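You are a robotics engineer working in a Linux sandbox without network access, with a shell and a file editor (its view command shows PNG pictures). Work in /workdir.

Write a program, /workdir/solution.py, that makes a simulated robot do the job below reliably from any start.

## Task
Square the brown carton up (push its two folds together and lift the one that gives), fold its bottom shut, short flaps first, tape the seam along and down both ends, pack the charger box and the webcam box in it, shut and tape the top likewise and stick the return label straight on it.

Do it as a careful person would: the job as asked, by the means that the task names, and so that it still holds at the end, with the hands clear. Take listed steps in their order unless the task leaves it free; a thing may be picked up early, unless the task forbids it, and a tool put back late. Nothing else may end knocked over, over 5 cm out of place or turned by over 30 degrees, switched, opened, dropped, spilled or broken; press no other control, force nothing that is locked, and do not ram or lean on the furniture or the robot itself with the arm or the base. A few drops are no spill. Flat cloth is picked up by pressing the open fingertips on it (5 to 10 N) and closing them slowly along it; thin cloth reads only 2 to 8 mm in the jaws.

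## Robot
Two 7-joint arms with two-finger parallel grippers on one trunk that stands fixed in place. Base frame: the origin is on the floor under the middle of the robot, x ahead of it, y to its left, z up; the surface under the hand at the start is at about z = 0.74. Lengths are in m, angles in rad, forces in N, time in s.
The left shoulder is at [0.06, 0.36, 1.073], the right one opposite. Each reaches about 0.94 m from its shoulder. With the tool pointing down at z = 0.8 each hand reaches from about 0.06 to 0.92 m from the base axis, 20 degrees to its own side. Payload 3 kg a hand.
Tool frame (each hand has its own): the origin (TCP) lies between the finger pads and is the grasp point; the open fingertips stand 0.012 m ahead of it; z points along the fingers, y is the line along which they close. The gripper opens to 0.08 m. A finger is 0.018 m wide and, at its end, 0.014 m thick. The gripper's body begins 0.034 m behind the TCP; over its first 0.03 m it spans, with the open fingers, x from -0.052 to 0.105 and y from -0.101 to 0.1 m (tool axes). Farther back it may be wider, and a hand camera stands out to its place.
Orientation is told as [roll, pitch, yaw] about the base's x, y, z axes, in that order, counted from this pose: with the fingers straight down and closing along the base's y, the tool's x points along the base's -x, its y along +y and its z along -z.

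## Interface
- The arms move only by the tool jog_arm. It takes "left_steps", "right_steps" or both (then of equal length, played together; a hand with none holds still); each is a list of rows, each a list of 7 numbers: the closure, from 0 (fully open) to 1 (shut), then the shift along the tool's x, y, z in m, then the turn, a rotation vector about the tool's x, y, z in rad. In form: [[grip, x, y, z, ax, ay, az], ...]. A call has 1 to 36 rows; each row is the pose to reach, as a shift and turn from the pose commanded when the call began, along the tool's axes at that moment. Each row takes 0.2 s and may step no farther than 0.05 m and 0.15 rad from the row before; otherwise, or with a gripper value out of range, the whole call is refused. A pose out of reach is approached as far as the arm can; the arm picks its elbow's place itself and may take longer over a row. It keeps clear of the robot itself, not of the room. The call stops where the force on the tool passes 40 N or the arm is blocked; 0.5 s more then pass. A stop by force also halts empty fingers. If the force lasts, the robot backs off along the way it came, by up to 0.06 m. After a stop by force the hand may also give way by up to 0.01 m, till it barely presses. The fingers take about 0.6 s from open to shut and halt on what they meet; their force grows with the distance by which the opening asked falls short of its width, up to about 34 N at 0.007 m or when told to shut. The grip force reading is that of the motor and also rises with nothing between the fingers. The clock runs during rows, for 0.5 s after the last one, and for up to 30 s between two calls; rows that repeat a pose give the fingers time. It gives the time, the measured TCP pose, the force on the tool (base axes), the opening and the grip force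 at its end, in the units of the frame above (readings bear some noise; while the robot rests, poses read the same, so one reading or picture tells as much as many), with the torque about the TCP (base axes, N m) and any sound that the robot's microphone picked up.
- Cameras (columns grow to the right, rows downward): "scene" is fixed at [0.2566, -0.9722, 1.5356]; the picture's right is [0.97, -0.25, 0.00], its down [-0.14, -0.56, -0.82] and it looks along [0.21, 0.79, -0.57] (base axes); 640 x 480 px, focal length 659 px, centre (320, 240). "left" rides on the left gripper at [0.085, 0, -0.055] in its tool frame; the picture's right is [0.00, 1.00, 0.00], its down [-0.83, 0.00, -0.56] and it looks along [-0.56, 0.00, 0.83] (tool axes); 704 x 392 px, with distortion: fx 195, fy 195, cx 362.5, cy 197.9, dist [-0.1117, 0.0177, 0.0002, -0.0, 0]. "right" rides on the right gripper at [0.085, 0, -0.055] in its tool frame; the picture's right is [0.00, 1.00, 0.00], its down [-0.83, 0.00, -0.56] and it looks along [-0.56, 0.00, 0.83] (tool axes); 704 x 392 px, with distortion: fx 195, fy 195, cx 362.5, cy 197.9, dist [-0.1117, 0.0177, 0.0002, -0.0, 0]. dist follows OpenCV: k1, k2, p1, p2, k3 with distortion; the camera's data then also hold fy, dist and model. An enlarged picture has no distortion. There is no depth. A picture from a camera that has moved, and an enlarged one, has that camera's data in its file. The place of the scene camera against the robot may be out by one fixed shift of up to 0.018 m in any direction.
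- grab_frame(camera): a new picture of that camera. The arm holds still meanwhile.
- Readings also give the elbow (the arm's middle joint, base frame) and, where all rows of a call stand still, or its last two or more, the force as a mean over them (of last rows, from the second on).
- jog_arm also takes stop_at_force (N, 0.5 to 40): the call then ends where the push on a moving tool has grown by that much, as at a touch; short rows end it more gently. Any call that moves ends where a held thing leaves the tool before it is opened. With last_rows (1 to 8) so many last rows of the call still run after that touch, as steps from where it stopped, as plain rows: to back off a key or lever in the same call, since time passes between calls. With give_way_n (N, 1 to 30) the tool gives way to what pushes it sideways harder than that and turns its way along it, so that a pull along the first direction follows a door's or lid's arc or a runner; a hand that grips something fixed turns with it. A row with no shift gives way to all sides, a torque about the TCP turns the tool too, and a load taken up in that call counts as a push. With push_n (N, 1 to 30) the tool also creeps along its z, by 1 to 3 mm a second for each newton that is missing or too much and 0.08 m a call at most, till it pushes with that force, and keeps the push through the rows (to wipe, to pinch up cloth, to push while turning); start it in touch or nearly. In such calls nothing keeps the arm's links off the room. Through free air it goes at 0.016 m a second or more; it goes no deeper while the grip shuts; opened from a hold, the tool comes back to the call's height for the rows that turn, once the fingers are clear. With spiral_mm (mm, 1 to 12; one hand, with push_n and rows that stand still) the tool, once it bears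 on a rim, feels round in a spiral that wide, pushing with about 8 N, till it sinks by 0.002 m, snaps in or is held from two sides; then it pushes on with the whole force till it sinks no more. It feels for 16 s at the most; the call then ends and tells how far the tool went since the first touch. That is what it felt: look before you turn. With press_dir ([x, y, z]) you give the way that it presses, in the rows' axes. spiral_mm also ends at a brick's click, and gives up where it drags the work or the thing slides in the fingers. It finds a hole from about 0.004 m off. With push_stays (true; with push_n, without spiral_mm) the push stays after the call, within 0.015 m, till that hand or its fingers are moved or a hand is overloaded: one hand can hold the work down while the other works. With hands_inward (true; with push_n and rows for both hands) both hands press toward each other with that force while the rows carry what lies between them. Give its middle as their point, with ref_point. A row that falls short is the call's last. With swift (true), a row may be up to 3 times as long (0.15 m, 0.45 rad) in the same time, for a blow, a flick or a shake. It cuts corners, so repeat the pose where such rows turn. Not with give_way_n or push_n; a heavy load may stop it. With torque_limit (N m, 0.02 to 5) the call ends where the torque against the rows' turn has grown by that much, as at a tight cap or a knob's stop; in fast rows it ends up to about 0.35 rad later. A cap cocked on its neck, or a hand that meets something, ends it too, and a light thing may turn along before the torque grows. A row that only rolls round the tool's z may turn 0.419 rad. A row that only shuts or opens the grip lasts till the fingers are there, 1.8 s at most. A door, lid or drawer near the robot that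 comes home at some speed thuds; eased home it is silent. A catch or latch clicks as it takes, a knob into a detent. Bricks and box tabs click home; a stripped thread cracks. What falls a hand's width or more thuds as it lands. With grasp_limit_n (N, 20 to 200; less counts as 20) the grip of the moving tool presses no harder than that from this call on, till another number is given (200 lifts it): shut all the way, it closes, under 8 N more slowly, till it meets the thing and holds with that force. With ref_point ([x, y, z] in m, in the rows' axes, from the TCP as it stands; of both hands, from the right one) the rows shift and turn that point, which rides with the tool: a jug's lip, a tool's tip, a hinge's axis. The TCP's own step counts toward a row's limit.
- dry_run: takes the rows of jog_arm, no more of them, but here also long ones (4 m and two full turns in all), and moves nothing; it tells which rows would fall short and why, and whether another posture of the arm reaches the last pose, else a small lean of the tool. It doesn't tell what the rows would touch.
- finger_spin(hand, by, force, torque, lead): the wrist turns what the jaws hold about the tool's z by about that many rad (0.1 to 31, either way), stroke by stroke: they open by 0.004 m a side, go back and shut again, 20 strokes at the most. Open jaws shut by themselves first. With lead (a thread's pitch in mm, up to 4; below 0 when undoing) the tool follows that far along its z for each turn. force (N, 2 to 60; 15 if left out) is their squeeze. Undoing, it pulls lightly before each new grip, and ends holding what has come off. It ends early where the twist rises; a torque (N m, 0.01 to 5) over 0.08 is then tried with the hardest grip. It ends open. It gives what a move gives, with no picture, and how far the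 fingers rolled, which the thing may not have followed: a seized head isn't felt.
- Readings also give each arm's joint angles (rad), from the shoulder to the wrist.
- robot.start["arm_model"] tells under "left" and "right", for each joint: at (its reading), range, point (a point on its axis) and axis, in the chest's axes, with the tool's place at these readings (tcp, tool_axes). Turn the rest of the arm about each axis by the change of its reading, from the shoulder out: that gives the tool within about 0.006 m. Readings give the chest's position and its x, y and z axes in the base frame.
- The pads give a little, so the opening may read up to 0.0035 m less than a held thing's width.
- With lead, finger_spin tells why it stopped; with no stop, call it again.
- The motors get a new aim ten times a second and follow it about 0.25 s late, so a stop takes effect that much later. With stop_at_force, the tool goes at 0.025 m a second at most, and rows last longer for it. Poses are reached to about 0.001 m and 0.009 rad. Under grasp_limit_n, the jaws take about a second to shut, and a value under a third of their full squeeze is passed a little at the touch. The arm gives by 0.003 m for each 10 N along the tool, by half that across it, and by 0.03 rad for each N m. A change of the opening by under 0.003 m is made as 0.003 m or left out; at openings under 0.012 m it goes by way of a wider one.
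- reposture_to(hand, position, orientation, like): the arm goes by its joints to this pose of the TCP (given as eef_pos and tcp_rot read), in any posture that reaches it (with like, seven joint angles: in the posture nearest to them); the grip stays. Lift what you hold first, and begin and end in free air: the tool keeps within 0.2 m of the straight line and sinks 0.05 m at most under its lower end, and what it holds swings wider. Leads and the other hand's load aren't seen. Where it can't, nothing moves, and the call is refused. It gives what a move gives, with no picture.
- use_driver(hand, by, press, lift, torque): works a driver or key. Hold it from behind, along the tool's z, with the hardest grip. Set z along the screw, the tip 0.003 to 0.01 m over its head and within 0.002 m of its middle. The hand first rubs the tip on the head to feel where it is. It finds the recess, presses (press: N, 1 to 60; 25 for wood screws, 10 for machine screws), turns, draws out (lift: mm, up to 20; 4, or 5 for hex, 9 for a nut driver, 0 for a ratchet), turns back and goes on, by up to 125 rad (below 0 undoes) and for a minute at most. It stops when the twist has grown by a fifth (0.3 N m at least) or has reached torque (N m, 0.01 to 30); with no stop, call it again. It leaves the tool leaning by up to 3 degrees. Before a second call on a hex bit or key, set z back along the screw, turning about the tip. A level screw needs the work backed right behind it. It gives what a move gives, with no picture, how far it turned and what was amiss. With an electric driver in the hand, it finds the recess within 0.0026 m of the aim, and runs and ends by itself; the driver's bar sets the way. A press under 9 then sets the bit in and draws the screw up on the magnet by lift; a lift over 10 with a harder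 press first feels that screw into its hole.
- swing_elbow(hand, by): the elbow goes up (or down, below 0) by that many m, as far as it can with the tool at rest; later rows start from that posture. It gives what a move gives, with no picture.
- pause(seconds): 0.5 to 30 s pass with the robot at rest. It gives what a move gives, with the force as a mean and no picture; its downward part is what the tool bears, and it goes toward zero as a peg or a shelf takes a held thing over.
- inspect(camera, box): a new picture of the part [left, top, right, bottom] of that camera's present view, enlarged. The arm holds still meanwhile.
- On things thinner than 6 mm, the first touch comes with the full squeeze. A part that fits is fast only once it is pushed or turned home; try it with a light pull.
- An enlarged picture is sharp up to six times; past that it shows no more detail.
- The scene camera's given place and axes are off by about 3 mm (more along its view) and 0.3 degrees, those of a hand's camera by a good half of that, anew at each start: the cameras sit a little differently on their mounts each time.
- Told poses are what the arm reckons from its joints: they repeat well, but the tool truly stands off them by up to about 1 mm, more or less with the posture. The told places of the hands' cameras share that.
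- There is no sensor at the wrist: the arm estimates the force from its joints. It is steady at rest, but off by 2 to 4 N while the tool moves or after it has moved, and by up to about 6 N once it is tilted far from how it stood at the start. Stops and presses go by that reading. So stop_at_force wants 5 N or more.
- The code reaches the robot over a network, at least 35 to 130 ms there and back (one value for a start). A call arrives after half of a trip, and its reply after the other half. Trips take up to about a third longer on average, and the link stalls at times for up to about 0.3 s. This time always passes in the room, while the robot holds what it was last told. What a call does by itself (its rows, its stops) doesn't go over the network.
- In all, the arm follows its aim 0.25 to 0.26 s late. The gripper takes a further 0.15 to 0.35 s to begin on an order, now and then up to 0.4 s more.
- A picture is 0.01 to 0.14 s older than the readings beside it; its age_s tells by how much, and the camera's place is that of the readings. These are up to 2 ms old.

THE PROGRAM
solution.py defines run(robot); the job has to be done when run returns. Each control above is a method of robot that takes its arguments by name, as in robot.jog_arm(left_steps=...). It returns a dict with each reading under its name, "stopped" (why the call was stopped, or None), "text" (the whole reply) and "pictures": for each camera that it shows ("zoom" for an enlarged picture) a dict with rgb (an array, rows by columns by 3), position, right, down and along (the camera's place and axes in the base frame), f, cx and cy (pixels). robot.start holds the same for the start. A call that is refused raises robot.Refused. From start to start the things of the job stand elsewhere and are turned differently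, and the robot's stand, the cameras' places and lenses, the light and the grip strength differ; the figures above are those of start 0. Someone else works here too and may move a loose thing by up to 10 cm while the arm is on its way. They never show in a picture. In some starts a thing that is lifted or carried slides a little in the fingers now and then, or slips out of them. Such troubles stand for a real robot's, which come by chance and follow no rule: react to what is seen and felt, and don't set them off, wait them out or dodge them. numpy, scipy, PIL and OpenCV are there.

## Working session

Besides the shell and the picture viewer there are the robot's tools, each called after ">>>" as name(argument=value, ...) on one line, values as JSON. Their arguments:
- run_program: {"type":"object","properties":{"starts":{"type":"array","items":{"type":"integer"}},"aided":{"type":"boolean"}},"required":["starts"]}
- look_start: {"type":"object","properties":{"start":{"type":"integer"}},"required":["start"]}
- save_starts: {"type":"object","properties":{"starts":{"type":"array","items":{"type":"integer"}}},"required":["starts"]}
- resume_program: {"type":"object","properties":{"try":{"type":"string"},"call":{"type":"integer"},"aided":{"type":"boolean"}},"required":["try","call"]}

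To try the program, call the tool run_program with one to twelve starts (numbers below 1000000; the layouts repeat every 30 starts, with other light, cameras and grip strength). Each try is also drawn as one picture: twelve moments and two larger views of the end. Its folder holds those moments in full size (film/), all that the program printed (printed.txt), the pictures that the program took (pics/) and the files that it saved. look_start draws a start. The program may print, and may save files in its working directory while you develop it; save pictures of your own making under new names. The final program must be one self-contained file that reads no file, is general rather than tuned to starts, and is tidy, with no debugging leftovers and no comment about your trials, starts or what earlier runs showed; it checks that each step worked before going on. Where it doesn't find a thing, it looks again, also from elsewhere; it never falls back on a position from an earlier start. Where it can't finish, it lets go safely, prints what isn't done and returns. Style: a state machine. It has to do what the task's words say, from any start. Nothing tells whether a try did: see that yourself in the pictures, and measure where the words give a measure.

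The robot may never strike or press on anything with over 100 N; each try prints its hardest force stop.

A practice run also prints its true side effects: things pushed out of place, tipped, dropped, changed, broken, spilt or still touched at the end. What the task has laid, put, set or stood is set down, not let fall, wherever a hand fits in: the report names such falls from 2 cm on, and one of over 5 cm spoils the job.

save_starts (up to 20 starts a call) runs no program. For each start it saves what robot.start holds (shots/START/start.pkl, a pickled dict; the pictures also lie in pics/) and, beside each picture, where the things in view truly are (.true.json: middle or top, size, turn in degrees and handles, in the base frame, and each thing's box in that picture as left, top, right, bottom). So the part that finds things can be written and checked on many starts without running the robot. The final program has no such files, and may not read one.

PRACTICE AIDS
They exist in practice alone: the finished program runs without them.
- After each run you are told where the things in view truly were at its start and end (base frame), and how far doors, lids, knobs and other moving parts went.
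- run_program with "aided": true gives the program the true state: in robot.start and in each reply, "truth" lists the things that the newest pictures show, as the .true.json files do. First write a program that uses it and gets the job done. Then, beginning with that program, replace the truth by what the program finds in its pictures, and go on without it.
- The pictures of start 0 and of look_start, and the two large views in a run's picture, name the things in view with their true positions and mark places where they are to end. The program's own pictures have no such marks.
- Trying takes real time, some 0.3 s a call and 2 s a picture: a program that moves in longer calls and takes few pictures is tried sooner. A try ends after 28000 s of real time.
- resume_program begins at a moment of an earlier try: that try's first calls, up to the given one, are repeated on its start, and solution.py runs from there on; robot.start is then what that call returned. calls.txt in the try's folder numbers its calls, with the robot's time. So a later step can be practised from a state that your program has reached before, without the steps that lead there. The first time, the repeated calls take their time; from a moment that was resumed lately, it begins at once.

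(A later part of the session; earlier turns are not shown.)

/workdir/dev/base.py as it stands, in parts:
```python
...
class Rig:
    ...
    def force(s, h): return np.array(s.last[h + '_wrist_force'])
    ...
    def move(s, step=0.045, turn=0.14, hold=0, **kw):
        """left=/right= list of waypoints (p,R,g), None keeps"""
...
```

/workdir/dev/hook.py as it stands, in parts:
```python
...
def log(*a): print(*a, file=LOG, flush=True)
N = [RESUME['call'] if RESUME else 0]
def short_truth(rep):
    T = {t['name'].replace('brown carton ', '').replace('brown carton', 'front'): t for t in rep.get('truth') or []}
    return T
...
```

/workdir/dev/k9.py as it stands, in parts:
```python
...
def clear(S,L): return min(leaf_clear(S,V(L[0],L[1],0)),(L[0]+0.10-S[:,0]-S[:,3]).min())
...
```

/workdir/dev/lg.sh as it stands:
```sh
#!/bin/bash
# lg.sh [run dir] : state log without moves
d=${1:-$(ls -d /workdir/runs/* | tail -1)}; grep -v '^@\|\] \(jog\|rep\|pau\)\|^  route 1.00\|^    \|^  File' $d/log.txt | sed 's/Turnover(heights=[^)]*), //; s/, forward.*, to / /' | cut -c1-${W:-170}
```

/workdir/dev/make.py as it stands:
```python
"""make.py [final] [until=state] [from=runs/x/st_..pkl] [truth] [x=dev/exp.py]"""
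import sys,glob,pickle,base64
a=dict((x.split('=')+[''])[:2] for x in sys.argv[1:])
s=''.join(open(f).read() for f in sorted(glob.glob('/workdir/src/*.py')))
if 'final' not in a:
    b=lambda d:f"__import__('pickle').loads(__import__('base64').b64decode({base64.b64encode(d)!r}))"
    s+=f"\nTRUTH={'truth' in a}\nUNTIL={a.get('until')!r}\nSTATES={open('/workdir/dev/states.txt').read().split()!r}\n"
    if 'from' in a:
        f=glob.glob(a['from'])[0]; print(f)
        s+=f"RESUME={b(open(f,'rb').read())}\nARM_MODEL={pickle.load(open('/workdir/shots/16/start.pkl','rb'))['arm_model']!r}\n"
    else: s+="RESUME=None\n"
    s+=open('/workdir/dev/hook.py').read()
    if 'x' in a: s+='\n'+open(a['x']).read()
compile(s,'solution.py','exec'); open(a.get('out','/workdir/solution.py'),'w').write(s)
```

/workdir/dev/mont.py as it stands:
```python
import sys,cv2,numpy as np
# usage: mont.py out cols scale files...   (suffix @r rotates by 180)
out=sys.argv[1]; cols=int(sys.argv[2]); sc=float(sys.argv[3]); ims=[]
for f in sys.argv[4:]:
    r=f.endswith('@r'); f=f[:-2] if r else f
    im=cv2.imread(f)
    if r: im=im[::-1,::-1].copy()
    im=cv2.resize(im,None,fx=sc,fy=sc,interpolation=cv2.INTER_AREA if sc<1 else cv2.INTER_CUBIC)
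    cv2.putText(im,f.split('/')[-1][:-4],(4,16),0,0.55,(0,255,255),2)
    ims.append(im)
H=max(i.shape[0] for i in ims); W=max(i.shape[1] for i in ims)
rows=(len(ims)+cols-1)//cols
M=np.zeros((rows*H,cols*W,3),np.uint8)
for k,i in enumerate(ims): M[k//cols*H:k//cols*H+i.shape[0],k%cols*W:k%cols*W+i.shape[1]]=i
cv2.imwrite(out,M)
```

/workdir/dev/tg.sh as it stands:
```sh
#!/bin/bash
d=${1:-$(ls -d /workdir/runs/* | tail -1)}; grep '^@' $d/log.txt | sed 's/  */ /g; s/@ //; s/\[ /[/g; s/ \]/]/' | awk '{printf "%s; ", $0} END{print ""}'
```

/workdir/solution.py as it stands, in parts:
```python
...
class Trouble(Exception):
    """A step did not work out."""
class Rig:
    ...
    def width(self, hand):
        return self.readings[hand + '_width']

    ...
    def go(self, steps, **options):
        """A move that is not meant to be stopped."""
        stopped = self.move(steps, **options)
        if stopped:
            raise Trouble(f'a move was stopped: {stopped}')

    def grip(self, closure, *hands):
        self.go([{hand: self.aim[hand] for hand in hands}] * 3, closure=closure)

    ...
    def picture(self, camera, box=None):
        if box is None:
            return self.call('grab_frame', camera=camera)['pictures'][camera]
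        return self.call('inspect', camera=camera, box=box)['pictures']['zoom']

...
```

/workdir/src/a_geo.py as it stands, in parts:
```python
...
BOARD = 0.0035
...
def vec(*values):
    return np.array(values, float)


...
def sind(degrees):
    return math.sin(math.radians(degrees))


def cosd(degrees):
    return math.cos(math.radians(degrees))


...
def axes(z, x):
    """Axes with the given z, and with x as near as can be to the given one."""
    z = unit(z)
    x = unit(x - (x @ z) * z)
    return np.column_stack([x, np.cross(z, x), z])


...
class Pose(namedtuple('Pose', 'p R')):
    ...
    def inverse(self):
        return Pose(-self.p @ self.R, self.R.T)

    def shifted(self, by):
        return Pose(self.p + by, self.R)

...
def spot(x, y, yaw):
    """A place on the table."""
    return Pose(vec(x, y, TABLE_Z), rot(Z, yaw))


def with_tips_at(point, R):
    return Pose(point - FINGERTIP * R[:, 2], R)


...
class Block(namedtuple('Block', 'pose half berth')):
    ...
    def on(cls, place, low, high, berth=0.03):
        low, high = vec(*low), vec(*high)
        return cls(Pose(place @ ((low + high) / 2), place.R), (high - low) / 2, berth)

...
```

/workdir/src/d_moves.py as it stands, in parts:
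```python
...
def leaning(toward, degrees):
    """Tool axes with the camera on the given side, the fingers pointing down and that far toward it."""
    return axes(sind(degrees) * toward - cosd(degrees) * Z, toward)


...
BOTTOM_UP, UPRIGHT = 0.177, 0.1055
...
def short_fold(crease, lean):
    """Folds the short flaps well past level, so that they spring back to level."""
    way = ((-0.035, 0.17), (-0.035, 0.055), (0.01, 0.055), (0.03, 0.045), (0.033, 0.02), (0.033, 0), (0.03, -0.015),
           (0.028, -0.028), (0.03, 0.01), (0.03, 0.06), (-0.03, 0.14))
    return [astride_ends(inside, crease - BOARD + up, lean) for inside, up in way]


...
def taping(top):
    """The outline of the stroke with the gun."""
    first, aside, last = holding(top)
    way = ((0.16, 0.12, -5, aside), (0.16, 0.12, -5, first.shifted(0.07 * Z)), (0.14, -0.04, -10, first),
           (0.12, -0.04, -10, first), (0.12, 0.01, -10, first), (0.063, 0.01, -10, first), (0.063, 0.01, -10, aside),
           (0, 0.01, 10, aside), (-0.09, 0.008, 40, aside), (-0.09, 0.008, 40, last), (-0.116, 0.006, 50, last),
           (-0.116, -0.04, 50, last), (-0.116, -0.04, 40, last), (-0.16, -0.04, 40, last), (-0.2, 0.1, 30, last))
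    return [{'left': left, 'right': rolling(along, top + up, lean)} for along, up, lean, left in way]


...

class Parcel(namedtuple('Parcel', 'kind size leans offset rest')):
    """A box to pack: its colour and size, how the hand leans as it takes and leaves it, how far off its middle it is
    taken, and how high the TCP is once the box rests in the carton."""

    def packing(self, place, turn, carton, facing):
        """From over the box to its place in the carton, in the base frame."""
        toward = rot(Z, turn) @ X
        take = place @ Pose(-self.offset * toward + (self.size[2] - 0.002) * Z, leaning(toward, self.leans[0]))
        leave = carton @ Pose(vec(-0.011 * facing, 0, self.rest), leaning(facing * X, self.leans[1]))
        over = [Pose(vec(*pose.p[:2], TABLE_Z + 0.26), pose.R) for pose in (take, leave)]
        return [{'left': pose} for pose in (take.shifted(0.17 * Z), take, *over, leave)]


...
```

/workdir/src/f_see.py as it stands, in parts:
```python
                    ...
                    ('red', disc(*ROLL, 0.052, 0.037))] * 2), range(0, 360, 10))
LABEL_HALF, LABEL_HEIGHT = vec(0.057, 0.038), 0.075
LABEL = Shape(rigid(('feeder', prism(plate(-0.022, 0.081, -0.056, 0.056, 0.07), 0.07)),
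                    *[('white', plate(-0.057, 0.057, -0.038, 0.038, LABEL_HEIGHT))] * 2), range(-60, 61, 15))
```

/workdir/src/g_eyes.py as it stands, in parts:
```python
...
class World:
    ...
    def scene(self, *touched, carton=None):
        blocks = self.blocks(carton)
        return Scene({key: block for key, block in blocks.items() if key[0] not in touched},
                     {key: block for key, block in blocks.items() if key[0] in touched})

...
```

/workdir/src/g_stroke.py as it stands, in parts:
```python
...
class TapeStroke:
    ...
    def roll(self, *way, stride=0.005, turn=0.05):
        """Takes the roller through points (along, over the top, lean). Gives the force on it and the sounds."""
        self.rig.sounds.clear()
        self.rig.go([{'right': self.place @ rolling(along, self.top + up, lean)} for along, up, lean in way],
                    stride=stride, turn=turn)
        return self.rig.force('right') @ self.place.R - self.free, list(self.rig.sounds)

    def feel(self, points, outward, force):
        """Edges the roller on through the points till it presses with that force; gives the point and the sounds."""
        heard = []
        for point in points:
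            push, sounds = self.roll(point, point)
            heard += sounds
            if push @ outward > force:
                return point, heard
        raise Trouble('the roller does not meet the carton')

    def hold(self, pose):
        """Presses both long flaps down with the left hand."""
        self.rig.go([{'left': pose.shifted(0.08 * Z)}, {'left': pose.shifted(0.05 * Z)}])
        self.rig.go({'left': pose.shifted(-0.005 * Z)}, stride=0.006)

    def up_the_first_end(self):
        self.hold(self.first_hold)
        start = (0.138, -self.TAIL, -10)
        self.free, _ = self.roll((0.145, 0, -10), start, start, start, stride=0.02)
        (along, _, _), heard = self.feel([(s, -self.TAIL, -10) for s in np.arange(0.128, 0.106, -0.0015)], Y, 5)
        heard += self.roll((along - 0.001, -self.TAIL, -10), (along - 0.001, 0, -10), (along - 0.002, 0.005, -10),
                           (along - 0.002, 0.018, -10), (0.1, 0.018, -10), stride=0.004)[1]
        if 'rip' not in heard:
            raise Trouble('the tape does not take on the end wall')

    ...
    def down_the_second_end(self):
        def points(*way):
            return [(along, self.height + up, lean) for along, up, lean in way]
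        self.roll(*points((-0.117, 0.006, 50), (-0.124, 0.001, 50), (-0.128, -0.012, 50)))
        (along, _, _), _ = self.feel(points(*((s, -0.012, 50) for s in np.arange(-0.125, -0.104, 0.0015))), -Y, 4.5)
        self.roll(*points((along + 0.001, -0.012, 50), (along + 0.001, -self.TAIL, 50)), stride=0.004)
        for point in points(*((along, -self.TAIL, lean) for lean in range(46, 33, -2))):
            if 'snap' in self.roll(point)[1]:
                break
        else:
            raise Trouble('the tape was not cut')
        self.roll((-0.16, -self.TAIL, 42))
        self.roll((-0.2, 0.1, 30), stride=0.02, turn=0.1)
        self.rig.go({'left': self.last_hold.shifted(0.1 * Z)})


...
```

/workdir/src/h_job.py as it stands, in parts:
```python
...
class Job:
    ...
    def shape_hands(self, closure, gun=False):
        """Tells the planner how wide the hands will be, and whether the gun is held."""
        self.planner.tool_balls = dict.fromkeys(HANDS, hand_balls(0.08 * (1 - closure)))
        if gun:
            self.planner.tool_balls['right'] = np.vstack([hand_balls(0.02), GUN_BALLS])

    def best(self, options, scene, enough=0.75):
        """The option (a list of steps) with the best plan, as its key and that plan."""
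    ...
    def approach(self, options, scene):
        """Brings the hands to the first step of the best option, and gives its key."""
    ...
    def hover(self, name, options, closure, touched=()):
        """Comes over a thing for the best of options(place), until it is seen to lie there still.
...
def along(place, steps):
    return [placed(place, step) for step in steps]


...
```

```bash
cd /workdir; dev/tg.sh; dev/lg.sh
```

```text
138.0 -42.0 -10 [1.6 -7.1]; 128.0 -42.0 -10 [2.7 -1.2]; 126.5 -42.0 -10 [1.5 -1.8]; 125.0 -42.0 -10 [1.8 -1.]; 123.5 -42.0 -10 [3.1 -0.7]; 122.0 -42.0 -10 [4.1 0.]; 120.5 -42.0 -10 [5.8 -1.8]; 100.0 18.0 -10 [2.8 -1.5]; 
[134] == tape t=253.3
  plan 0 0.46 right ('wall', 0)
  [146] truth mid [ 0.447 -0.18   0.866] front ([0.384, -0.136, 0.866], -125.0, 90) bbf=53 bw=90 fbf=53 ftf=0 lbf=87 ltf=0 lw=90 rbf=91 rtf=-0 rw=90
  [146] spy carton True m=1.00 [ 0.452 -0.183] -36.3 ex=[52. 53. 87. 87.] moved [7. 1.] -1.7
Traceback (most recent call last):
<run_path>.Trouble: the tape does not take on the end wall
```

```bash
cd /workdir; cat > dev/ed.py <<'E'
def sub(f,a,b,n=1):
    f='/workdir/'+f; s=open(f).read(); assert s.count(a)>=1,(f,a); assert n==0 or s.count(a)==n,(f,a,s.count(a)); open(f,'w').write(s.replace(a,b))
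def between(f,a,b,new):
    f='/workdir/'+f; s=open(f).read(); i=s.index(a); j=s.index(b,i) if b else len(s); open(f,'w').write(s[:i]+new+s[j:])
E
PYTHONPATH=dev python - <<'E'
from ed import *
between('src/g_stroke.py',"    def feel(","    def hold(",'''    def feel(self, points, outward, force):
        """Edges the roller on through the points till the tape takes or it presses with that force."""
        for point in points:
            push, sounds = self.roll(point, point)
            if 'rip' in sounds or push @ outward > force:
                return point, sounds
        raise Trouble('the roller does not meet the carton')

''')
sub('src/g_stroke.py',"0.106, -0.0015)], Y, 5)","0.106, -0.0015)], Y, 10)")
sub('src/g_stroke.py',"self.roll((along - 0.001, -self.TAIL, -10), (along - 0.001, 0, -10)","self.roll((along - 0.002, -self.TAIL, -10), (along - 0.002, 0, -10)")
sub('src/g_stroke.py',"0.0015))), -Y, 4.5)","0.0015))), -Y, 6)")
sub('src/d_moves.py',"way = ((0.16, 0.12, -5, aside), (0.16","way = ((0.16, 0.12, -5, aside.shifted(0.09 * Z)), (0.16")
E
python dev/make.py truth from='runs/040_start16/st_134_tape.pkl'
```

```text
runs/040_start16/st_134_tape.pkl
```

>>> resume_program(try="runs/040_start16", call=134, aided=true)

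```text
start 16: the program ran to its end; ended at 618 s after 199 calls; force stops 1, the hardest at 42 N; side effects: return carton back top is still touched; return carton front top is still touched; picture: runs/045_start16/film.png
truly, at the start (base frame, m): brown carton middle [0.47, -0.055, 0.742], turned -90.0 degrees; charger box middle [0.385, 0.165, 0.758], turned -86.0 degrees; brown carton inside top [0.425, -0.055, 0.818], turned -90.0 degrees; webcam box middle [0.491, 0.202, 0.76], turned 108.0 degrees; return label middle [0.65, 0.185, 0.815], turned -90.0 degrees; carton leaflet middle [0.759, -0.13, 0.882], turned -90.0 degrees; brown carton back top flap middle [0.559, -0.205, 0.751], turned to 0.0 degrees (shut 90.0, open 0.0); brown carton front top flap middle [0.559, -0.055, 0.742], turned to 0.0 degrees (shut 90.0, open 0.0); brown carton back wall middle [0.47, -0.205, 0.751], turned to 178.0 degrees (shut 90.0, open 0.0); brown carton left top flap middle [0.555, -0.02, 0.748], turned to 0.0 degrees (shut 90.0, open 0.0); label feeder middle [0.676, 0.185, 0.777], turned -90.0 degrees; brown carton right top flap middle [0.555, -0.24, 0.744], turned to -0.0 degrees (shut 90.0, open 0.0); brown carton left wall middle [0.47, -0.02, 0.748], turned to 2.0 degrees (shut 90.0, open 0.0); brown carton right wall middle [0.47, -0.24, 0.744], turned to 2.0 degrees (shut 90.0, open 0.0); brown carton back bottom flap middle [0.381, -0.205, 0.751], turned to 0.0 degrees (shut 90.0, open 0.0); brown carton front bottom flap middle [0.381, -0.055, 0.742], turned to 0.0 degrees (shut 90.0, open 0.0)
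truly, at the end (base frame, m): brown carton middle [0.495, -0.222, 0.792], turned -99.0 degrees; webcam box middle [0.419, -0.21, 0.799], turned -10.0 degrees; return label middle [0.65, 0.185, 0.815], turned -90.0 degrees; brown carton back top flap middle [0.363, -0.202, 0.875], turned to 32.2 degrees (shut 90.0, open 0.0); brown carton front top flap middle [0.48, -0.22, 0.878], turned to 23.7 degrees (shut 90.0, open 0.0); brown carton back wall middle [0.343, -0.199, 0.792], turned to 90.5 degrees (shut 90.0, open 0.0); brown carton right top flap middle [0.408, -0.283, 0.842], turned to 86.3 degrees (shut 90.0, open 0.0); brown carton left top flap middle [0.431, -0.138, 0.843], turned to 84.2 degrees (shut 90.0, open 0.0); brown carton right wall middle [0.402, -0.321, 0.792], turned to 89.5 degrees (shut 90.0, open 0.0); brown carton left wall middle [0.436, -0.1, 0.792], turned to 89.5 degrees (shut 90.0, open 0.0); brown carton right bottom flap middle [0.408, -0.283, 0.745], turned to 89.7 degrees (shut 90.0, open 0.0); brown carton left bottom flap middle [0.431, -0.138, 0.745], turned to 89.7 degrees (shut 90.0, open 0.0); red tape gun middle [0.504, -0.426, 0.769], turned 3.0 degrees; carton leaflet middle [0.759, -0.13, 0.882], turned -90.0 degrees
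truly, parts that move: brown carton back top flap turns from 90 (shut) to 0 (open) degrees: 0 at the start, -88.4 to 32.2 on the way, 32.2 at the end; brown carton front top flap turns from 90 (shut) to 0 (open) degrees: 0 at the start, -88.2 to 23.7 on the way, 23.7 at the end; brown carton back wall turns from 90 (shut) to 0 (open) degrees: 178 at the start, 90.2 to 178 on the way, 90.5 at the end; brown carton left top flap turns from 90 (shut) to 0 (open) degrees: 0 at the start, -0.3 to 136.4 on the way, 84.2 at the end; brown carton right top flap turns from 90 (shut) to 0 (open) degrees: -0 at the start, -0.3 to 142.7 on the way, 86.3 at the end; brown carton left wall turns from 90 (shut) to 0 (open) degrees: 2 at the start, 2 to 89.8 on the way, 89.5 at the end; brown carton right wall turns from 90 (shut) to 0 (open) degrees: 2 at the start, 2 to 89.8 on the way, 89.5 at the end; brown carton back bottom flap turns from 90 (shut) to 0 (open) degrees: 0 at the start, 0 to 90.3 on the way, 90 at the end
333 STOP stopped in row 21 (left hand): the force on the tool passed its limit 
333 fold_long EXC Trouble('a move was stopped: stopped in row 21 (left hand): the force on the tool passed its limit at 42 N (the readings are from after the stop); the commanded pose is now the measured one')
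end 333 fold_long 286s
```

```bash
cd /workdir; dev/tg.sh; dev/lg.sh
```

```text
138.0 -42.0 -10 [4.5 -6.9]; 128.0 -42.0 -10 [-0.7 -0.6]; 126.5 -42.0 -10 [0.2 -1.2]; 125.0 -42.0 -10 [-0.2 -1.4]; 123.5 -42.0 -10 [2. -0.3]; 122.0 -42.0 -10 [3.7 -0.8]; 120.5 -42.0 -10 [4.1 0.]; 119.0 -42.0 -10 [3.7 -0.7] rip; 100.0 18.0 -10 [0.2 -1.2] rip rip; 100.0 15.0 -10 [-0.8 -1.]; 100.0 14.0 -10 [-0.3 -0.3]; 100.0 13.0 -10 [-0.6 0.8]; 100.0 12.0 -10 [-0.5 2.2]; 100.0 11.0 -10 [0.4 6.5]; 82.0 11.0 -10 [1.3 5.9] rip; 63.5 11.0 -10 [0. 5.8] rip; 45.0 11.1 -4 [1. 5.6] rip; 26.5 11.2 2 [0.6 8.9] rip; 8.0 11.4 8 [-1.3 7.] rip; -10.5 11.2 14 [-0.6 7.2] rip; -29.0 10.9 20 [-1.9 8.] rip; -47.5 10.5 26 [0.5 4.7] rip; -66.0 9.9 32 [-0.5 6.1] rip; -84.5 9.3 38 [-1.9 7.2] rip; -108.0 8.2 48 [-1.1 4.7] rip; -128.0 -10.0 50 [-0.6 -1.5]; -125.0 -10.0 50 [-4.2 -1.2]; -123.5 -10.0 50 [-6.6 -1.]; -122.5 -40.0 50 [-4.1 -2.] rip rip; -123.5 -40.0 46 [-4.7 -2.5]; -123.5 -40.0 44 [-5.2 -1.2]; -123.5 -40.0 42 [-7.3 -1.7] snap; -160.0 -42.0 42 [-1.1 -0.6]; -200.0 100.0 30 [-0.4 -0.8]; 
[134] == tape t=253.3
  plan 0 0.46 right ('wall', 0)
  [146] truth mid [ 0.447 -0.18   0.866] front ([0.384, -0.136, 0.866], -125.0, 90) bbf=53 bw=90 fbf=53 ftf=0 lbf=87 ltf=0 lw=90 rbf=91 rtf=-0 rw=90
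  [146] spy carton True m=0.96 [ 0.45  -0.183] -36.8 ex=[53. 57. 88. 87.] moved [ 6. -0.] -2.2
[186] == put_gun_back t=343.2
  plan 0 0.72 right own arm
[201] == turn_over t=368.6
  place[choose_work_place] 0.20 (array([ 0.416, -0.211]), -8) 10.4s
  place[landing] 0.09 (array([ 0.421, -0.131]), 0) 5.9s
  plan rolls=(30, -150), tilts=(45, -45) 0.09 left ('leaflet', 0)
  [213] truth mid [ 0.447 -0.18   0.866] front ([0.384, -0.135, 0.866], -125.0, 90) bbf=90 btf=1 bw=90 fbf=90 lbf=90 ltf=0 lw=90 rbf=91 rtf=-0 rw=90
  [214] spy carton True m=0.88 [ 0.447 -0.178] -34.8 ex=[90. 90. 90. 90.] moved [-6.  2.] 2.0
[225] == carry t=428.1
  plan 0 0.83 right joint limit
  [239] truth mid [ 0.419 -0.131  0.792] front ([0.496, -0.131, 0.792], -90.0, 90) bbf=90 btf=1 bw=90 fbf=90 ftf=0 lbf=90 ltf=0 lw=90 rbf=90 rtf=-0 rw=90
  [240] spy carton True m=0.92 [ 0.418 -0.133] 0.0 ex=[-1.  4.  1.  4.] moved [-3. -1.] 0.2
[245] == spread t=456.1
  plan left 0.83 other arm
  [257] truth mid [ 0.417 -0.211  0.792] front ([0.493, -0.222, 0.792], -99.0, 90) bbf=90 btf=1 bw=90 fbf=90 ftf=0 lbf=90 ltf=-0 lw=90 rbf=90 rtf=-0 rw=90
  [258] spy carton True m=0.94 [ 0.419 -0.212] -9.3 ex=[4. 6. 1. 1.] moved [ 3. -0.] -1.1
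[262] == pack t=486.7
  plan (0, -1) 0.69 left ('carton', 0)
  [274] truth mid [ 0.418 -0.211  0.792] front ([0.494, -0.222, 0.792], -99.0, 90) bbf=90 btf=-51 bw=90 fbf=90 ftf=-51 lbf=90 ltf=-0 lw=90 rtf=-0 rw=90
  [274] spy charger box True m=0.91 [0.384 0.165] 93.8 ex=[] moved [2. 0.] 0.3
[284] == pack t=523.6
  plan (180, -1) 0.83 left ('carton', 0)
  [292] truth mid None front ([0.494, -0.222, 0.792], -99.0, 90) btf=-51 ftf=-51 lbf=90 ltf=-0 lw=90 rtf=-0 rw=90
  [292] spy webcam box True m=0.78 [0.493 0.202] 107.0 ex=[] moved [-0. -4.] 0.0
[302] == fold_short t=555.3
  plan 15 0.85 right joint limit
  [310] truth mid [ 0.418 -0.211  0.792] front ([0.494, -0.222, 0.792], -99.0, 90) bbf=90 btf=-51 bw=90 ftf=-51 lbf=90 ltf=-0 lw=90 rbf=90 rtf=-0 rw=90
  [311] spy carton True m=0.86 [ 0.416 -0.212] -8.8 ex=[-51. -48.   2.  -1.] moved [-2. -0.] 0.5
[316] == fold_long t=591.8
  plan left 0.79 left ('carton', 0)
  [330] truth mid [ 0.419 -0.21   0.792] front ([0.495, -0.222, 0.792], -99.0, 90) btf=-51 bw=90 ftf=-51 lbf=90 ltf=82 lw=90 rbf=90 rtf=86 rw=90
  [331] spy carton True m=0.84 [ 0.42  -0.212] -9.0 ex=[-52. -51.  87.  87.] moved [4. 1.] -0.2
Traceback (most recent call last):
<run_path>.Trouble: a move was stopped: stopped in row 21 (left hand): the force on the tool passed its limit at 42 N (the readings are from after the stop); the commande
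```

```bash
cd /workdir; PYTHONPATH=dev python - <<'E'
from ed import *
sub('src/d_moves.py',"(0.028, -0.028), (0.03, 0.01)","(0.024, -0.033), (0.03, 0.01)")
E
python dev/make.py truth from='runs/045_start16/st_302_*.pkl'
```

```text
runs/045_start16/st_302_fold_short.pkl
```

>>> resume_program(try="runs/045_start16", call=302, aided=true)

```text
start 16: the program ran to its end; ended at 792 s after 133 calls; force stops 0; side effects: none; picture: runs/046_start16/film.png
truly, at the start (base frame, m): brown carton middle [0.47, -0.055, 0.742], turned -90.0 degrees; charger box middle [0.385, 0.165, 0.758], turned -86.0 degrees; brown carton inside top [0.425, -0.055, 0.818], turned -90.0 degrees; webcam box middle [0.491, 0.202, 0.76], turned 108.0 degrees; return label middle [0.65, 0.185, 0.815], turned -90.0 degrees; carton leaflet middle [0.759, -0.13, 0.882], turned -90.0 degrees; brown carton back top flap middle [0.559, -0.205, 0.751], turned to 0.0 degrees (shut 90.0, open 0.0); brown carton front top flap middle [0.559, -0.055, 0.742], turned to 0.0 degrees (shut 90.0, open 0.0); brown carton back wall middle [0.47, -0.205, 0.751], turned to 178.0 degrees (shut 90.0, open 0.0); brown carton left top flap middle [0.555, -0.02, 0.748], turned to 0.0 degrees (shut 90.0, open 0.0); label feeder middle [0.676, 0.185, 0.777], turned -90.0 degrees; brown carton right top flap middle [0.555, -0.24, 0.744], turned to -0.0 degrees (shut 90.0, open 0.0); brown carton left wall middle [0.47, -0.02, 0.748], turned to 2.0 degrees (shut 90.0, open 0.0); brown carton right wall middle [0.47, -0.24, 0.744], turned to 2.0 degrees (shut 90.0, open 0.0); brown carton back bottom flap middle [0.381, -0.205, 0.751], turned to 0.0 degrees (shut 90.0, open 0.0);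 brown carton front bottom flap middle [0.381, -0.055, 0.742], turned to 0.0 degrees (shut 90.0, open 0.0)
truly, at the end (base frame, m): brown carton middle [0.495, -0.221, 0.792], turned -99.0 degrees; return label middle [0.65, 0.185, 0.815], turned -90.0 degrees; brown carton right top flap middle [0.407, -0.282, 0.837], turned to 92.8 degrees (shut 90.0, open 0.0); red tape gun middle [0.506, -0.425, 0.769], turned 4.0 degrees; brown carton right wall middle [0.401, -0.32, 0.792], turned to 89.7 degrees (shut 90.0, open 0.0); brown carton front top flap middle [0.457, -0.215, 0.843], turned to 90.3 degrees (shut 90.0, open 0.0); brown carton back top flap middle [0.38, -0.204, 0.843], turned to 90.2 degrees (shut 90.0, open 0.0); brown carton back wall middle [0.343, -0.198, 0.792], turned to 90.3 degrees (shut 90.0, open 0.0); brown carton left top flap middle [0.43, -0.137, 0.839], turned to 90.0 degrees (shut 90.0, open 0.0)
truly, parts that move: brown carton back top flap turns from 90 (shut) to 0 (open) degrees: 0 at the start, -88.4 to 90.4 on the way, 90.2 at the end; brown carton front top flap turns from 90 (shut) to 0 (open) degrees: 0 at the start, -88.2 to 90.4 on the way, 90.3 at the end; brown carton back wall turns from 90 (shut) to 0 (open) degrees: 178 at the start, 90.2 to 178 on the way, 90.3 at the end; brown carton left top flap turns from 90 (shut) to 0 (open) degrees: 0 at the start, -0.3 to 147.1 on the way, 90 at the end; brown carton right top flap turns from 90 (shut) to 0 (open) degrees: -0 at the start, -0.3 to 152.9 on the way, 92.8 at the end; brown carton left wall turns from 90 (shut) to 0 (open) degrees: 2 at the start, 2 to 89.8 on the way, 89.7 at the end; brown carton right wall turns from 90 (shut) to 0 (open) degrees: 2 at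 the start, 2 to 89.8 on the way, 89.7 at the end; brown carton back bottom flap turns from 90 (shut) to 0 (open) degrees: 0 at the start, 0 to 90.3 on the way, 90 at the end
end 432 stick_label 188s
```

```bash
cd /workdir; dev/tg.sh; dev/lg.sh; d=$(ls -d runs/* | tail -1); sed -n '/\[311\]/,/\[316\]/p' $d/log.txt | cut -c1-150; grep -A6 'spy carton' $d/log.txt | sed -n 10,16p | cut -c1-150
```

```text
138.0 -42.0 -10 [2.2 -5.9]; 128.0 -42.0 -10 [1. -0.4]; 126.5 -42.0 -10 [1. -0.8]; 125.0 -42.0 -10 [0.3 -0.9]; 123.5 -42.0 -10 [1.7 -1.]; 122.0 -42.0 -10 [3.5 -1.3]; 120.5 -42.0 -10 [3.1 -1.]; 119.0 -42.0 -10 [3.5 0.3]; 117.5 -42.0 -10 [4.5 -0.4] rip; 100.0 18.0 -10 [1.7 -0.6] rip rip; 100.0 15.0 -10 [2. -1.4]; 100.0 14.0 -10 [1. -0.7]; 100.0 13.0 -10 [1.4 0.]; 100.0 12.0 -10 [2.2 0.1]; 100.0 11.0 -10 [2.5 1.4]; 100.0 10.0 -10 [2.3 2.8]; 100.0 9.0 -10 [2.7 6.6] rip; 82.0 9.0 -10 [1.7 6.2] rip; 63.5 9.0 -10 [2.6 6.1] rip; 45.0 9.1 -4 [2.3 4.7] rip; 26.5 9.2 2 [1.9 6.3] rip; 8.0 9.4 8 [3.2 8.7] rip; -10.5 9.2 14 [2. 6.9] rip; -29.0 8.9 20 [2. 6.3] rip; -47.5 8.5 26 [2.6 4.1] rip; -66.0 7.9 32 [2.7 5.1] rip; -84.5 7.3 38 [3.3 6.3] rip; -108.0 6.2 48 [2.7 1.2] rip; -128.0 -12.0 50 [2.9 -0.5] rip; -125.0 -12.0 50 [-1.2 -1.8]; -123.5 -12.0 50 [-3.7 -1.1]; -122.0 -12.0 50 [-4.1 -0.7]; -120.5 -12.0 50 [-3.8 -1.4]; -119.0 -12.0 50 [-3.5 -1.2]; -117.5 -12.0 50 [-4.5 -0.5]; -116.0 -12.0 50 [-5.9 -2.2]; -114.5 -12.0 50 [-5. -1.9]; -113.0 -12.0 50 [-4.8 -1.2] rip; -112.0 -42.0 50 [-3.7 -1.] rip snap rip; -113.0 -42.0 46 [-3.5 -2.5] snap; -160.0 -42.0 42 [2.2 -1.6]; -200.0 100.0 30 [1.5 -1.9]; 
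[302] == fold_short t=555.3
  plan 15 0.85 right joint limit
  [310] truth mid [ 0.418 -0.211  0.792] front ([0.494, -0.222, 0.792], -99.0, 90) bbf=90 btf=-51 bw=90 ftf=-51 lbf=90 ltf=-0 lw=90 rbf=90 rtf=-0 rw=90
  [311] spy carton True m=0.86 [ 0.416 -0.212] -8.7 ex=[-52. -47.   2.  -0.] moved [-3. -0.] 0.5
[316] == fold_long t=592.5
  plan left 0.79 left ('carton', 0)
  [330] truth mid [ 0.418 -0.21   0.792] front ([0.494, -0.221, 0.792], -99.0, 90) bbf=90 btf=-51 bw=90 ftf=-51 lbf=90 ltf=89 lw=90 rbf=90 rtf=93 rw=90
  [331] spy carton True m=0.84 [ 0.42  -0.211] -8.8 ex=[-52. -50.  87.  87.] moved [4. 2.] -0.0
[335] == take_gun t=633.8
  plan 0 0.72 right own arm
  [349] truth mid [ 0.419 -0.21   0.792] front ([0.495, -0.221, 0.792], -99.0, 90) bbf=90 btf=53 bw=90 ftf=53 lbf=90 ltf=89 lw=90 rbf=90 rtf=93 rw=90
  [349] spy tape gun True m=0.83 [ 0.412 -0.449] 4.2 ex=[] moved [ 1. -2.] 1.3
[354] == tape t=661.9
  plan 0 0.14 other arm
  REFUSED left [ 0.237 -0.152  1.011] [-0.561 -1.238  1.391  2.069  1.194  1.564  1.901]
  REFUSED left [ 0.238 -0.151  1.012] [-0.54  -1.125  1.428  2.079  1.115  1.474  1.935]
  REFUSED left [ 0.237 -0.152  1.011] [-0.561 -1.238  1.391  2.069  1.194  1.564  1.901]
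  [369] truth mid [ 0.419 -0.21   0.792] front ([0.495, -0.221, 0.792], -99.0, 90) btf=53 bw=90 ftf=53 lbf=90 ltf=89 lw=90 rtf=93 rw=90
  [369] spy carton True m=0.92 [ 0.42  -0.209] -9.5 ex=[56. 55. 87. 87.] moved [-1.  2.] -0.7
[417] == put_gun_back t=765.6
  plan 0 0.77 right joint limit
[432] == stick_label t=791.6
  [311] spy carton True m=0.86 [ 0.416 -0.212] -8.7 ex=[-52. -47.   2.  -0.] moved [-3. -0.] 0.5
  [312] jog LR FL[-0.1, -1.6, -0.7] FR[-1.2, 1.1, 0.8] w 0.0796 0.0796  
  [313] jog LR FL[1.7, -3.0, 2.5] FR[1.3, 4.9, 4.4] w 0.08 0.08  
  [314] pau  FL[1.9, -3.1, 2.2] FR[1.1, 4.8, 4.0] w 0.08 0.08  
  [315] jog LR FL[-0.3, -0.8, -0.7] FR[-1.2, 2.5, 0.0] w 0.0796 0.0796  
  [316] jog LR FL[1.1, -2.0, -2.5] FR[-0.3, 2.3, -0.8] w 0.0796 0.0796  
  [332] jog LR FL[1.0, -0.3, -1.2] FR[1.0, 2.4, -0.9] w 0.0 0.0  
  [333] jog LR FL[6.5, -1.8, 12.0] FR[-7.2, 2.4, 12.2] w 0.0 0.0  
  [334] pau  FL[6.5, -2.1, 12.5] FR[-7.2, 2.3, 12.4] w 0.0 0.0  
  [335] jog LR FL[0.4, -0.1, -2.0] FR[0.4, 1.7, -0.9] w 0.0 0.0  
[335] == take_gun t=633.8
  plan 0 0.72 right own arm
--
```

```bash
cd /workdir; PYTHONPATH=dev python - <<'E'
from ed import *
sub('src/d_moves.py',"way = ((0.16, 0.12, -5, aside.shifted(0.09 * Z)), (0.16","way = ((0.16, 0.12, -5, aside), (0.16")
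sub('src/d_moves.py',"class Parcel(",'''LABEL_HALF, LABEL_HEIGHT, LABEL_PINCH = vec(0.057, 0.038), 0.075, 0.013
LID = UPRIGHT + BOARD


def pitched(ahead, degrees, side):
    """Tool axes with the fingers pointing ahead and that far down, one finger over the other."""
    return axes(cosd(degrees) * ahead - sind(degrees) * Z, side * np.cross(Z, ahead))


def peeling(side):
    """Pinches the end of the label that sticks out of the feeder, and peels the label off."""
    pinch = with_tips_at(vec(LABEL_PINCH - LABEL_HALF[0], 0, LABEL_HEIGHT + 0.0025), pitched(X, 32, side))
    return [{'left': pinch.shifted(vec(x, 0, z))}
            for x, z in ((-0.07, 0.08), (-0.04, 0), (0, 0), (-0.005, 0.01), (-0.02, 0.03), (-0.06, 0.08), (-0.09, 0.16))]


def laying(across, side):
    """Lets the label's far end down on the lid, and from there the rest of it."""
    free = 2 * LABEL_HALF[0] - LABEL_PINCH
    way = [(53, 1, 45, 0.06), (53, 1, 45, 0.005), (45, 1, 45, 0), (35, 0.995, 46, 0), (25, 0.99, 48, 0), (15, 0.98, 50, 0),
           (10, 0.975, 52, 0)]
    return [with_tips_at(vec(across, share * free * cosd(slope) - LABEL_HALF[0], LID + share * free * sind(slope) + up),
                         pitched(-Y, pitch, side)) for slope, share, pitch, up in way]


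def dabbing(across, along, up, lean):
    """Shut fingertips on the lid."""
    R = leaning(-Y, -lean)
    return with_tips_at(vec(across, along, LID + up + 0.008 * sind(abs(lean))), R)


def labelling(across, side):
    """The outline of laying the label with the left hand while the right one presses it on."""
    lay, waiting = laying(across, side), dabbing(across, -0.11, 0.12, 28)
    return ([{'left': pose, 'right': waiting} for pose in lay]
            + [{'left': lay[-1], 'right': dabbing(across, -0.035, up, 28)} for up in (0.03, 0)]
            + [{'left': lay[-1].shifted(vec(0, y, z)), 'right': dabbing(across, -0.035, 0, 28)} for y, z in ((0.03, 0.012), (0.13, 0.1))])


class Parcel(''')
sub('src/f_see.py',"LABEL_HALF, LABEL_HEIGHT = vec(0.057, 0.038), 0.075\n","")
E
cat > dev/x_lab.py <<'E'
def lab(job,tag,cams=('right',)):
    r=job.rig; r.picture('scene')
    for c in cams: cv2.imwrite(f'{N[0]}_{tag}_{c}.png', r.picture(c)['rgb'][:,:,::-1])
    t=short_truth(r.readings).get('return label',{}); c=job.world.places['carton']
    log('LAB',N[0],tag,t and np.round(c.inverse()@vec(*t['centre']),4),t and round(t['yaw']-c.yaw),t.get('tilt'),t.get('foot_top_z'),r.width('left'),r.force('left'),r.force('right'),*r.sounds); r.sounds.clear()
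def experiment(self):
    rig=self.rig; carton=self.world.places['carton']=spot(0.419,-0.2095,-9)
    for side in (1,-1):
        self.shape_hands(0.62); log('peel',side,self.best({0:along(self.world.places['label'],peeling(side))},self.world.scene('label','table'))[1][::2])
        for ac in (0.03,-0.03): self.shape_hands(1); log('lay',side,ac,self.best({0:along(carton,labelling(ac,side))},self.world.scene('carton'))[1][::2])
    place,side=self.hover('label',lambda at:{s:along(at,peeling(s)) for s in (1,-1)},0.62,['table'])
    st=along(place,peeling(side))
    rig.go(st[1],stride=0.02); rig.go(st[2],stride=0.01); rig.grip(1,'left'); lab(self,'pinch',('left',))
    rig.go(st[3:],stride=0.005); lab(self,'peeled',('left',))
    self.shape_hands(1)
    ac=self.approach({ac:along(carton,labelling(ac,side)) for ac in (0.03,-0.03)},self.world.scene('carton'))
    rig.grip(1,'right'); lab(self,'over',('left','right'))
    st=along(carton,labelling(ac,side))
    for i in range(1,7):
        rig.go(st[i],stride=0.005); lab(self,f'lay{i}',('left',) if i in (1,3,5) else ('left','right') if i==6 else ())
    rig.go(st[7]); rig.move({'right':carton@dabbing(ac,-0.035,-0.003,28)},stride=0.004); lab(self,'dab',('left',))
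    rig.grip(0.85,'left'); lab(self,'open',('left',))
    rig.go({'left':st[9]['left']},stride=0.004); lab(self,'back',('left',))
    rig.go({'left':st[10]['left']},stride=0.01); lab(self,'away',('left',))
E
python dev/make.py truth from='runs/046_start16/st_432_*.pkl' x=dev/x_lab.py
```

```text
runs/046_start16/st_432_stick_label.pkl
```

>>> resume_program(try="runs/046_start16", call=432, aided=true)

```text
start 16: the program ran to its end; ended at 863 s after 66 calls; force stops 0; side effects: none; picture: runs/047_start16/film.png
truly, at the start (base frame, m): brown carton middle [0.47, -0.055, 0.742], turned -90.0 degrees; charger box middle [0.385, 0.165, 0.758], turned -86.0 degrees; brown carton inside top [0.425, -0.055, 0.818], turned -90.0 degrees; webcam box middle [0.491, 0.202, 0.76], turned 108.0 degrees; return label middle [0.65, 0.185, 0.815], turned -90.0 degrees; carton leaflet middle [0.759, -0.13, 0.882], turned -90.0 degrees; brown carton back top flap middle [0.559, -0.205, 0.751], turned to 0.0 degrees (shut 90.0, open 0.0); brown carton front top flap middle [0.559, -0.055, 0.742], turned to 0.0 degrees (shut 90.0, open 0.0); brown carton back wall middle [0.47, -0.205, 0.751], turned to 178.0 degrees (shut 90.0, open 0.0); brown carton left top flap middle [0.555, -0.02, 0.748], turned to 0.0 degrees (shut 90.0, open 0.0); label feeder middle [0.676, 0.185, 0.777], turned -90.0 degrees; brown carton right top flap middle [0.555, -0.24, 0.744], turned to -0.0 degrees (shut 90.0, open 0.0); brown carton left wall middle [0.47, -0.02, 0.748], turned to 2.0 degrees (shut 90.0, open 0.0); brown carton right wall middle [0.47, -0.24, 0.744], turned to 2.0 degrees (shut 90.0, open 0.0); brown carton back bottom flap middle [0.381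, -0.205, 0.751], turned to 0.0 degrees (shut 90.0, open 0.0); brown carton front bottom flap middle [0.381, -0.055, 0.742], turned to 0.0 degrees (shut 90.0, open 0.0)
truly, at the end (base frame, m): brown carton middle [0.496, -0.218, 0.792], turned -99.0 degrees; return label middle [0.45, -0.209, 0.845], turned 172.0 degrees; brown carton right top flap middle [0.409, -0.28, 0.837], turned to 92.8 degrees (shut 90.0, open 0.0); brown carton front top flap middle [0.459, -0.212, 0.843], turned to 90.3 degrees (shut 90.0, open 0.0); brown carton back top flap middle [0.382, -0.201, 0.843], turned to 90.1 degrees (shut 90.0, open 0.0); brown carton right wall middle [0.404, -0.317, 0.792], turned to 89.7 degrees (shut 90.0, open 0.0); brown carton left top flap middle [0.431, -0.134, 0.839], turned to 90.0 degrees (shut 90.0, open 0.0); brown carton back wall middle [0.344, -0.196, 0.792], turned to 90.3 degrees (shut 90.0, open 0.0); brown carton left wall middle [0.437, -0.096, 0.792], turned to 89.7 degrees (shut 90.0, open 0.0); red tape gun middle [0.506, -0.425, 0.769], turned 4.0 degrees; carton leaflet middle [0.759, -0.13, 0.882], turned -90.0 degrees; label feeder middle [0.676, 0.185, 0.777], turned -90.0 degrees
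truly, parts that move: brown carton back top flap turns from 90 (shut) to 0 (open) degrees: 0 at the start, -51 to 90.4 on the way, 90.1 at the end; brown carton front top flap turns from 90 (shut) to 0 (open) degrees: 0 at the start, -50.9 to 90.4 on the way, 90.3 at the end; brown carton back wall turns from 90 (shut) to 0 (open) degrees: 178 at the start, 90.2 to 178 on the way, 90.3 at the end; brown carton left top flap turns from 90 (shut) to 0 (open) degrees: 0 at the start, -0.2 to 147.1 on the way, 90 at the end; brown carton right top flap turns from 90 (shut) to 0 (open) degrees: -0 at the start, -0.2 to 152.9 on the way, 92.8 at the end; brown carton left wall turns from 90 (shut) to 0 (open) degrees: 2 at the start, 2 to 89.8 on the way, 89.7 at the end; brown carton right wall turns from 90 (shut) to 0 (open) degrees: 2 at the start, 2 to 89.8 on the way, 89.7 at the end; brown carton back bottom flap turns from 90 (shut) to 0 (open) degrees: 0 at the start, 0 to 90 on the way, 90 at the end
end 498 None 73s
```

```bash
cd /workdir; dev/lg.sh; d=$(ls -d runs/* | tail -1); python dev/mont.py tmp/m.png 3 0.7 $d/*_left.png $d/*_right.png
```

```text
peel 1 (np.float64(0.6656000234390425), 'left joint limit')
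lay 1 0.03 (np.float64(0.5283166016429333), 'other arm')
lay 1 -0.03 (np.float64(0.4710795170108789), 'right joint limit')
peel -1 (np.float64(0.6648700651676622), 'left joint limit')
lay -1 0.03 (np.float64(0.5338551225686162), 'other arm')
lay -1 -0.03 (np.float64(0.47592572569856717), 'right joint limit')
  plan 1 0.67 left joint limit
  [444] truth mid [ 0.419 -0.21   0.792] front ([0.495, -0.221, 0.792], -99.0, 90) bbf=90 btf=90 bw=90 ftf=90 lbf=90 lw=90 rtf=93 rw=90
  [444] spy label True m=0.84 [0.649 0.185] -0.7 ex=[] moved [-0.  2.] 0.9
LAB 449 pinch [0.167 0.426 0.082] -81 0 [0.815, 0.829] 0.0019 [-1.6  1.7 13.9] [0.1 0.7 1.7]
LAB 453 peeled [0.065 0.412 0.206] -81 44 [0.908, 0.984] 0.0001 [1.4 2.  0.5] [0.1 2.  1. ]
  plan 0.03 0.53 other arm
LAB 468 over [ 0.031 -0.022  0.213] 181 55 [0.908, 0.999] 0.0001 [-1.7 -0.4 -2. ] [-0.4  1.9  0.6]
LAB 471 lay1 [ 0.031 -0.022  0.158] 180 55 [0.852, 0.943] 0.0001 [-1.1  0.4  2.2] [-0.6  2.3  0.4]
LAB 473 lay2 [ 0.031 -0.016  0.147] 180 49 [0.844, 0.929] 0.0001 [-0.3 -0.3 -0.6] [-0.5  2.3  0.3]
LAB 476 lay3 [ 0.03  -0.011  0.14 ] 180 38 [0.845, 0.915] 0.0001 [1.7 0.4 0. ] [-0.6  2.4  0.3]
LAB 478 lay4 [ 0.03  -0.006  0.132] 180 28 [0.844, 0.9] 0.0001 [-0.7  1.8  0.3] [0.8 3.  0.7]
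LAB 481 lay5 [ 0.03  -0.004  0.124] 180 12 [0.845, 0.884] 0.0001 [-1.4  1.9 -0.9] [1.2 2.3 0.2]
LAB 485 lay6 [ 0.031 -0.003  0.12 ] 180 1 [0.845, 0.876] 0.0001 [ 0.9  0.  -0.1] [ 0.5  1.1 -0.1]
LAB 489 dab [ 0.031 -0.003  0.12 ] 180 1 [0.845, 0.876] 0.0001 [ 0.6 -0.3  0.7] [-1.   0.8 -0.2]
LAB 492 open [0.03  0.    0.118] 181 0 [0.845, 0.872] 0.0122 [-0.6 -0.5  0.3] [-0.5  1.1 -1.3]
LAB 495 back [0.03  0.005 0.105] 181 0 [0.845, 0.845] 0.0122 [ 0.2 -0.5  0.4] [-0.5  1.1 -1.2]
LAB 498 away [0.03  0.005 0.105] 181 0 [0.845, 0.845] 0.0122 [-0.7  0.  -2.3] [ 0.   1.  -1.3]
```

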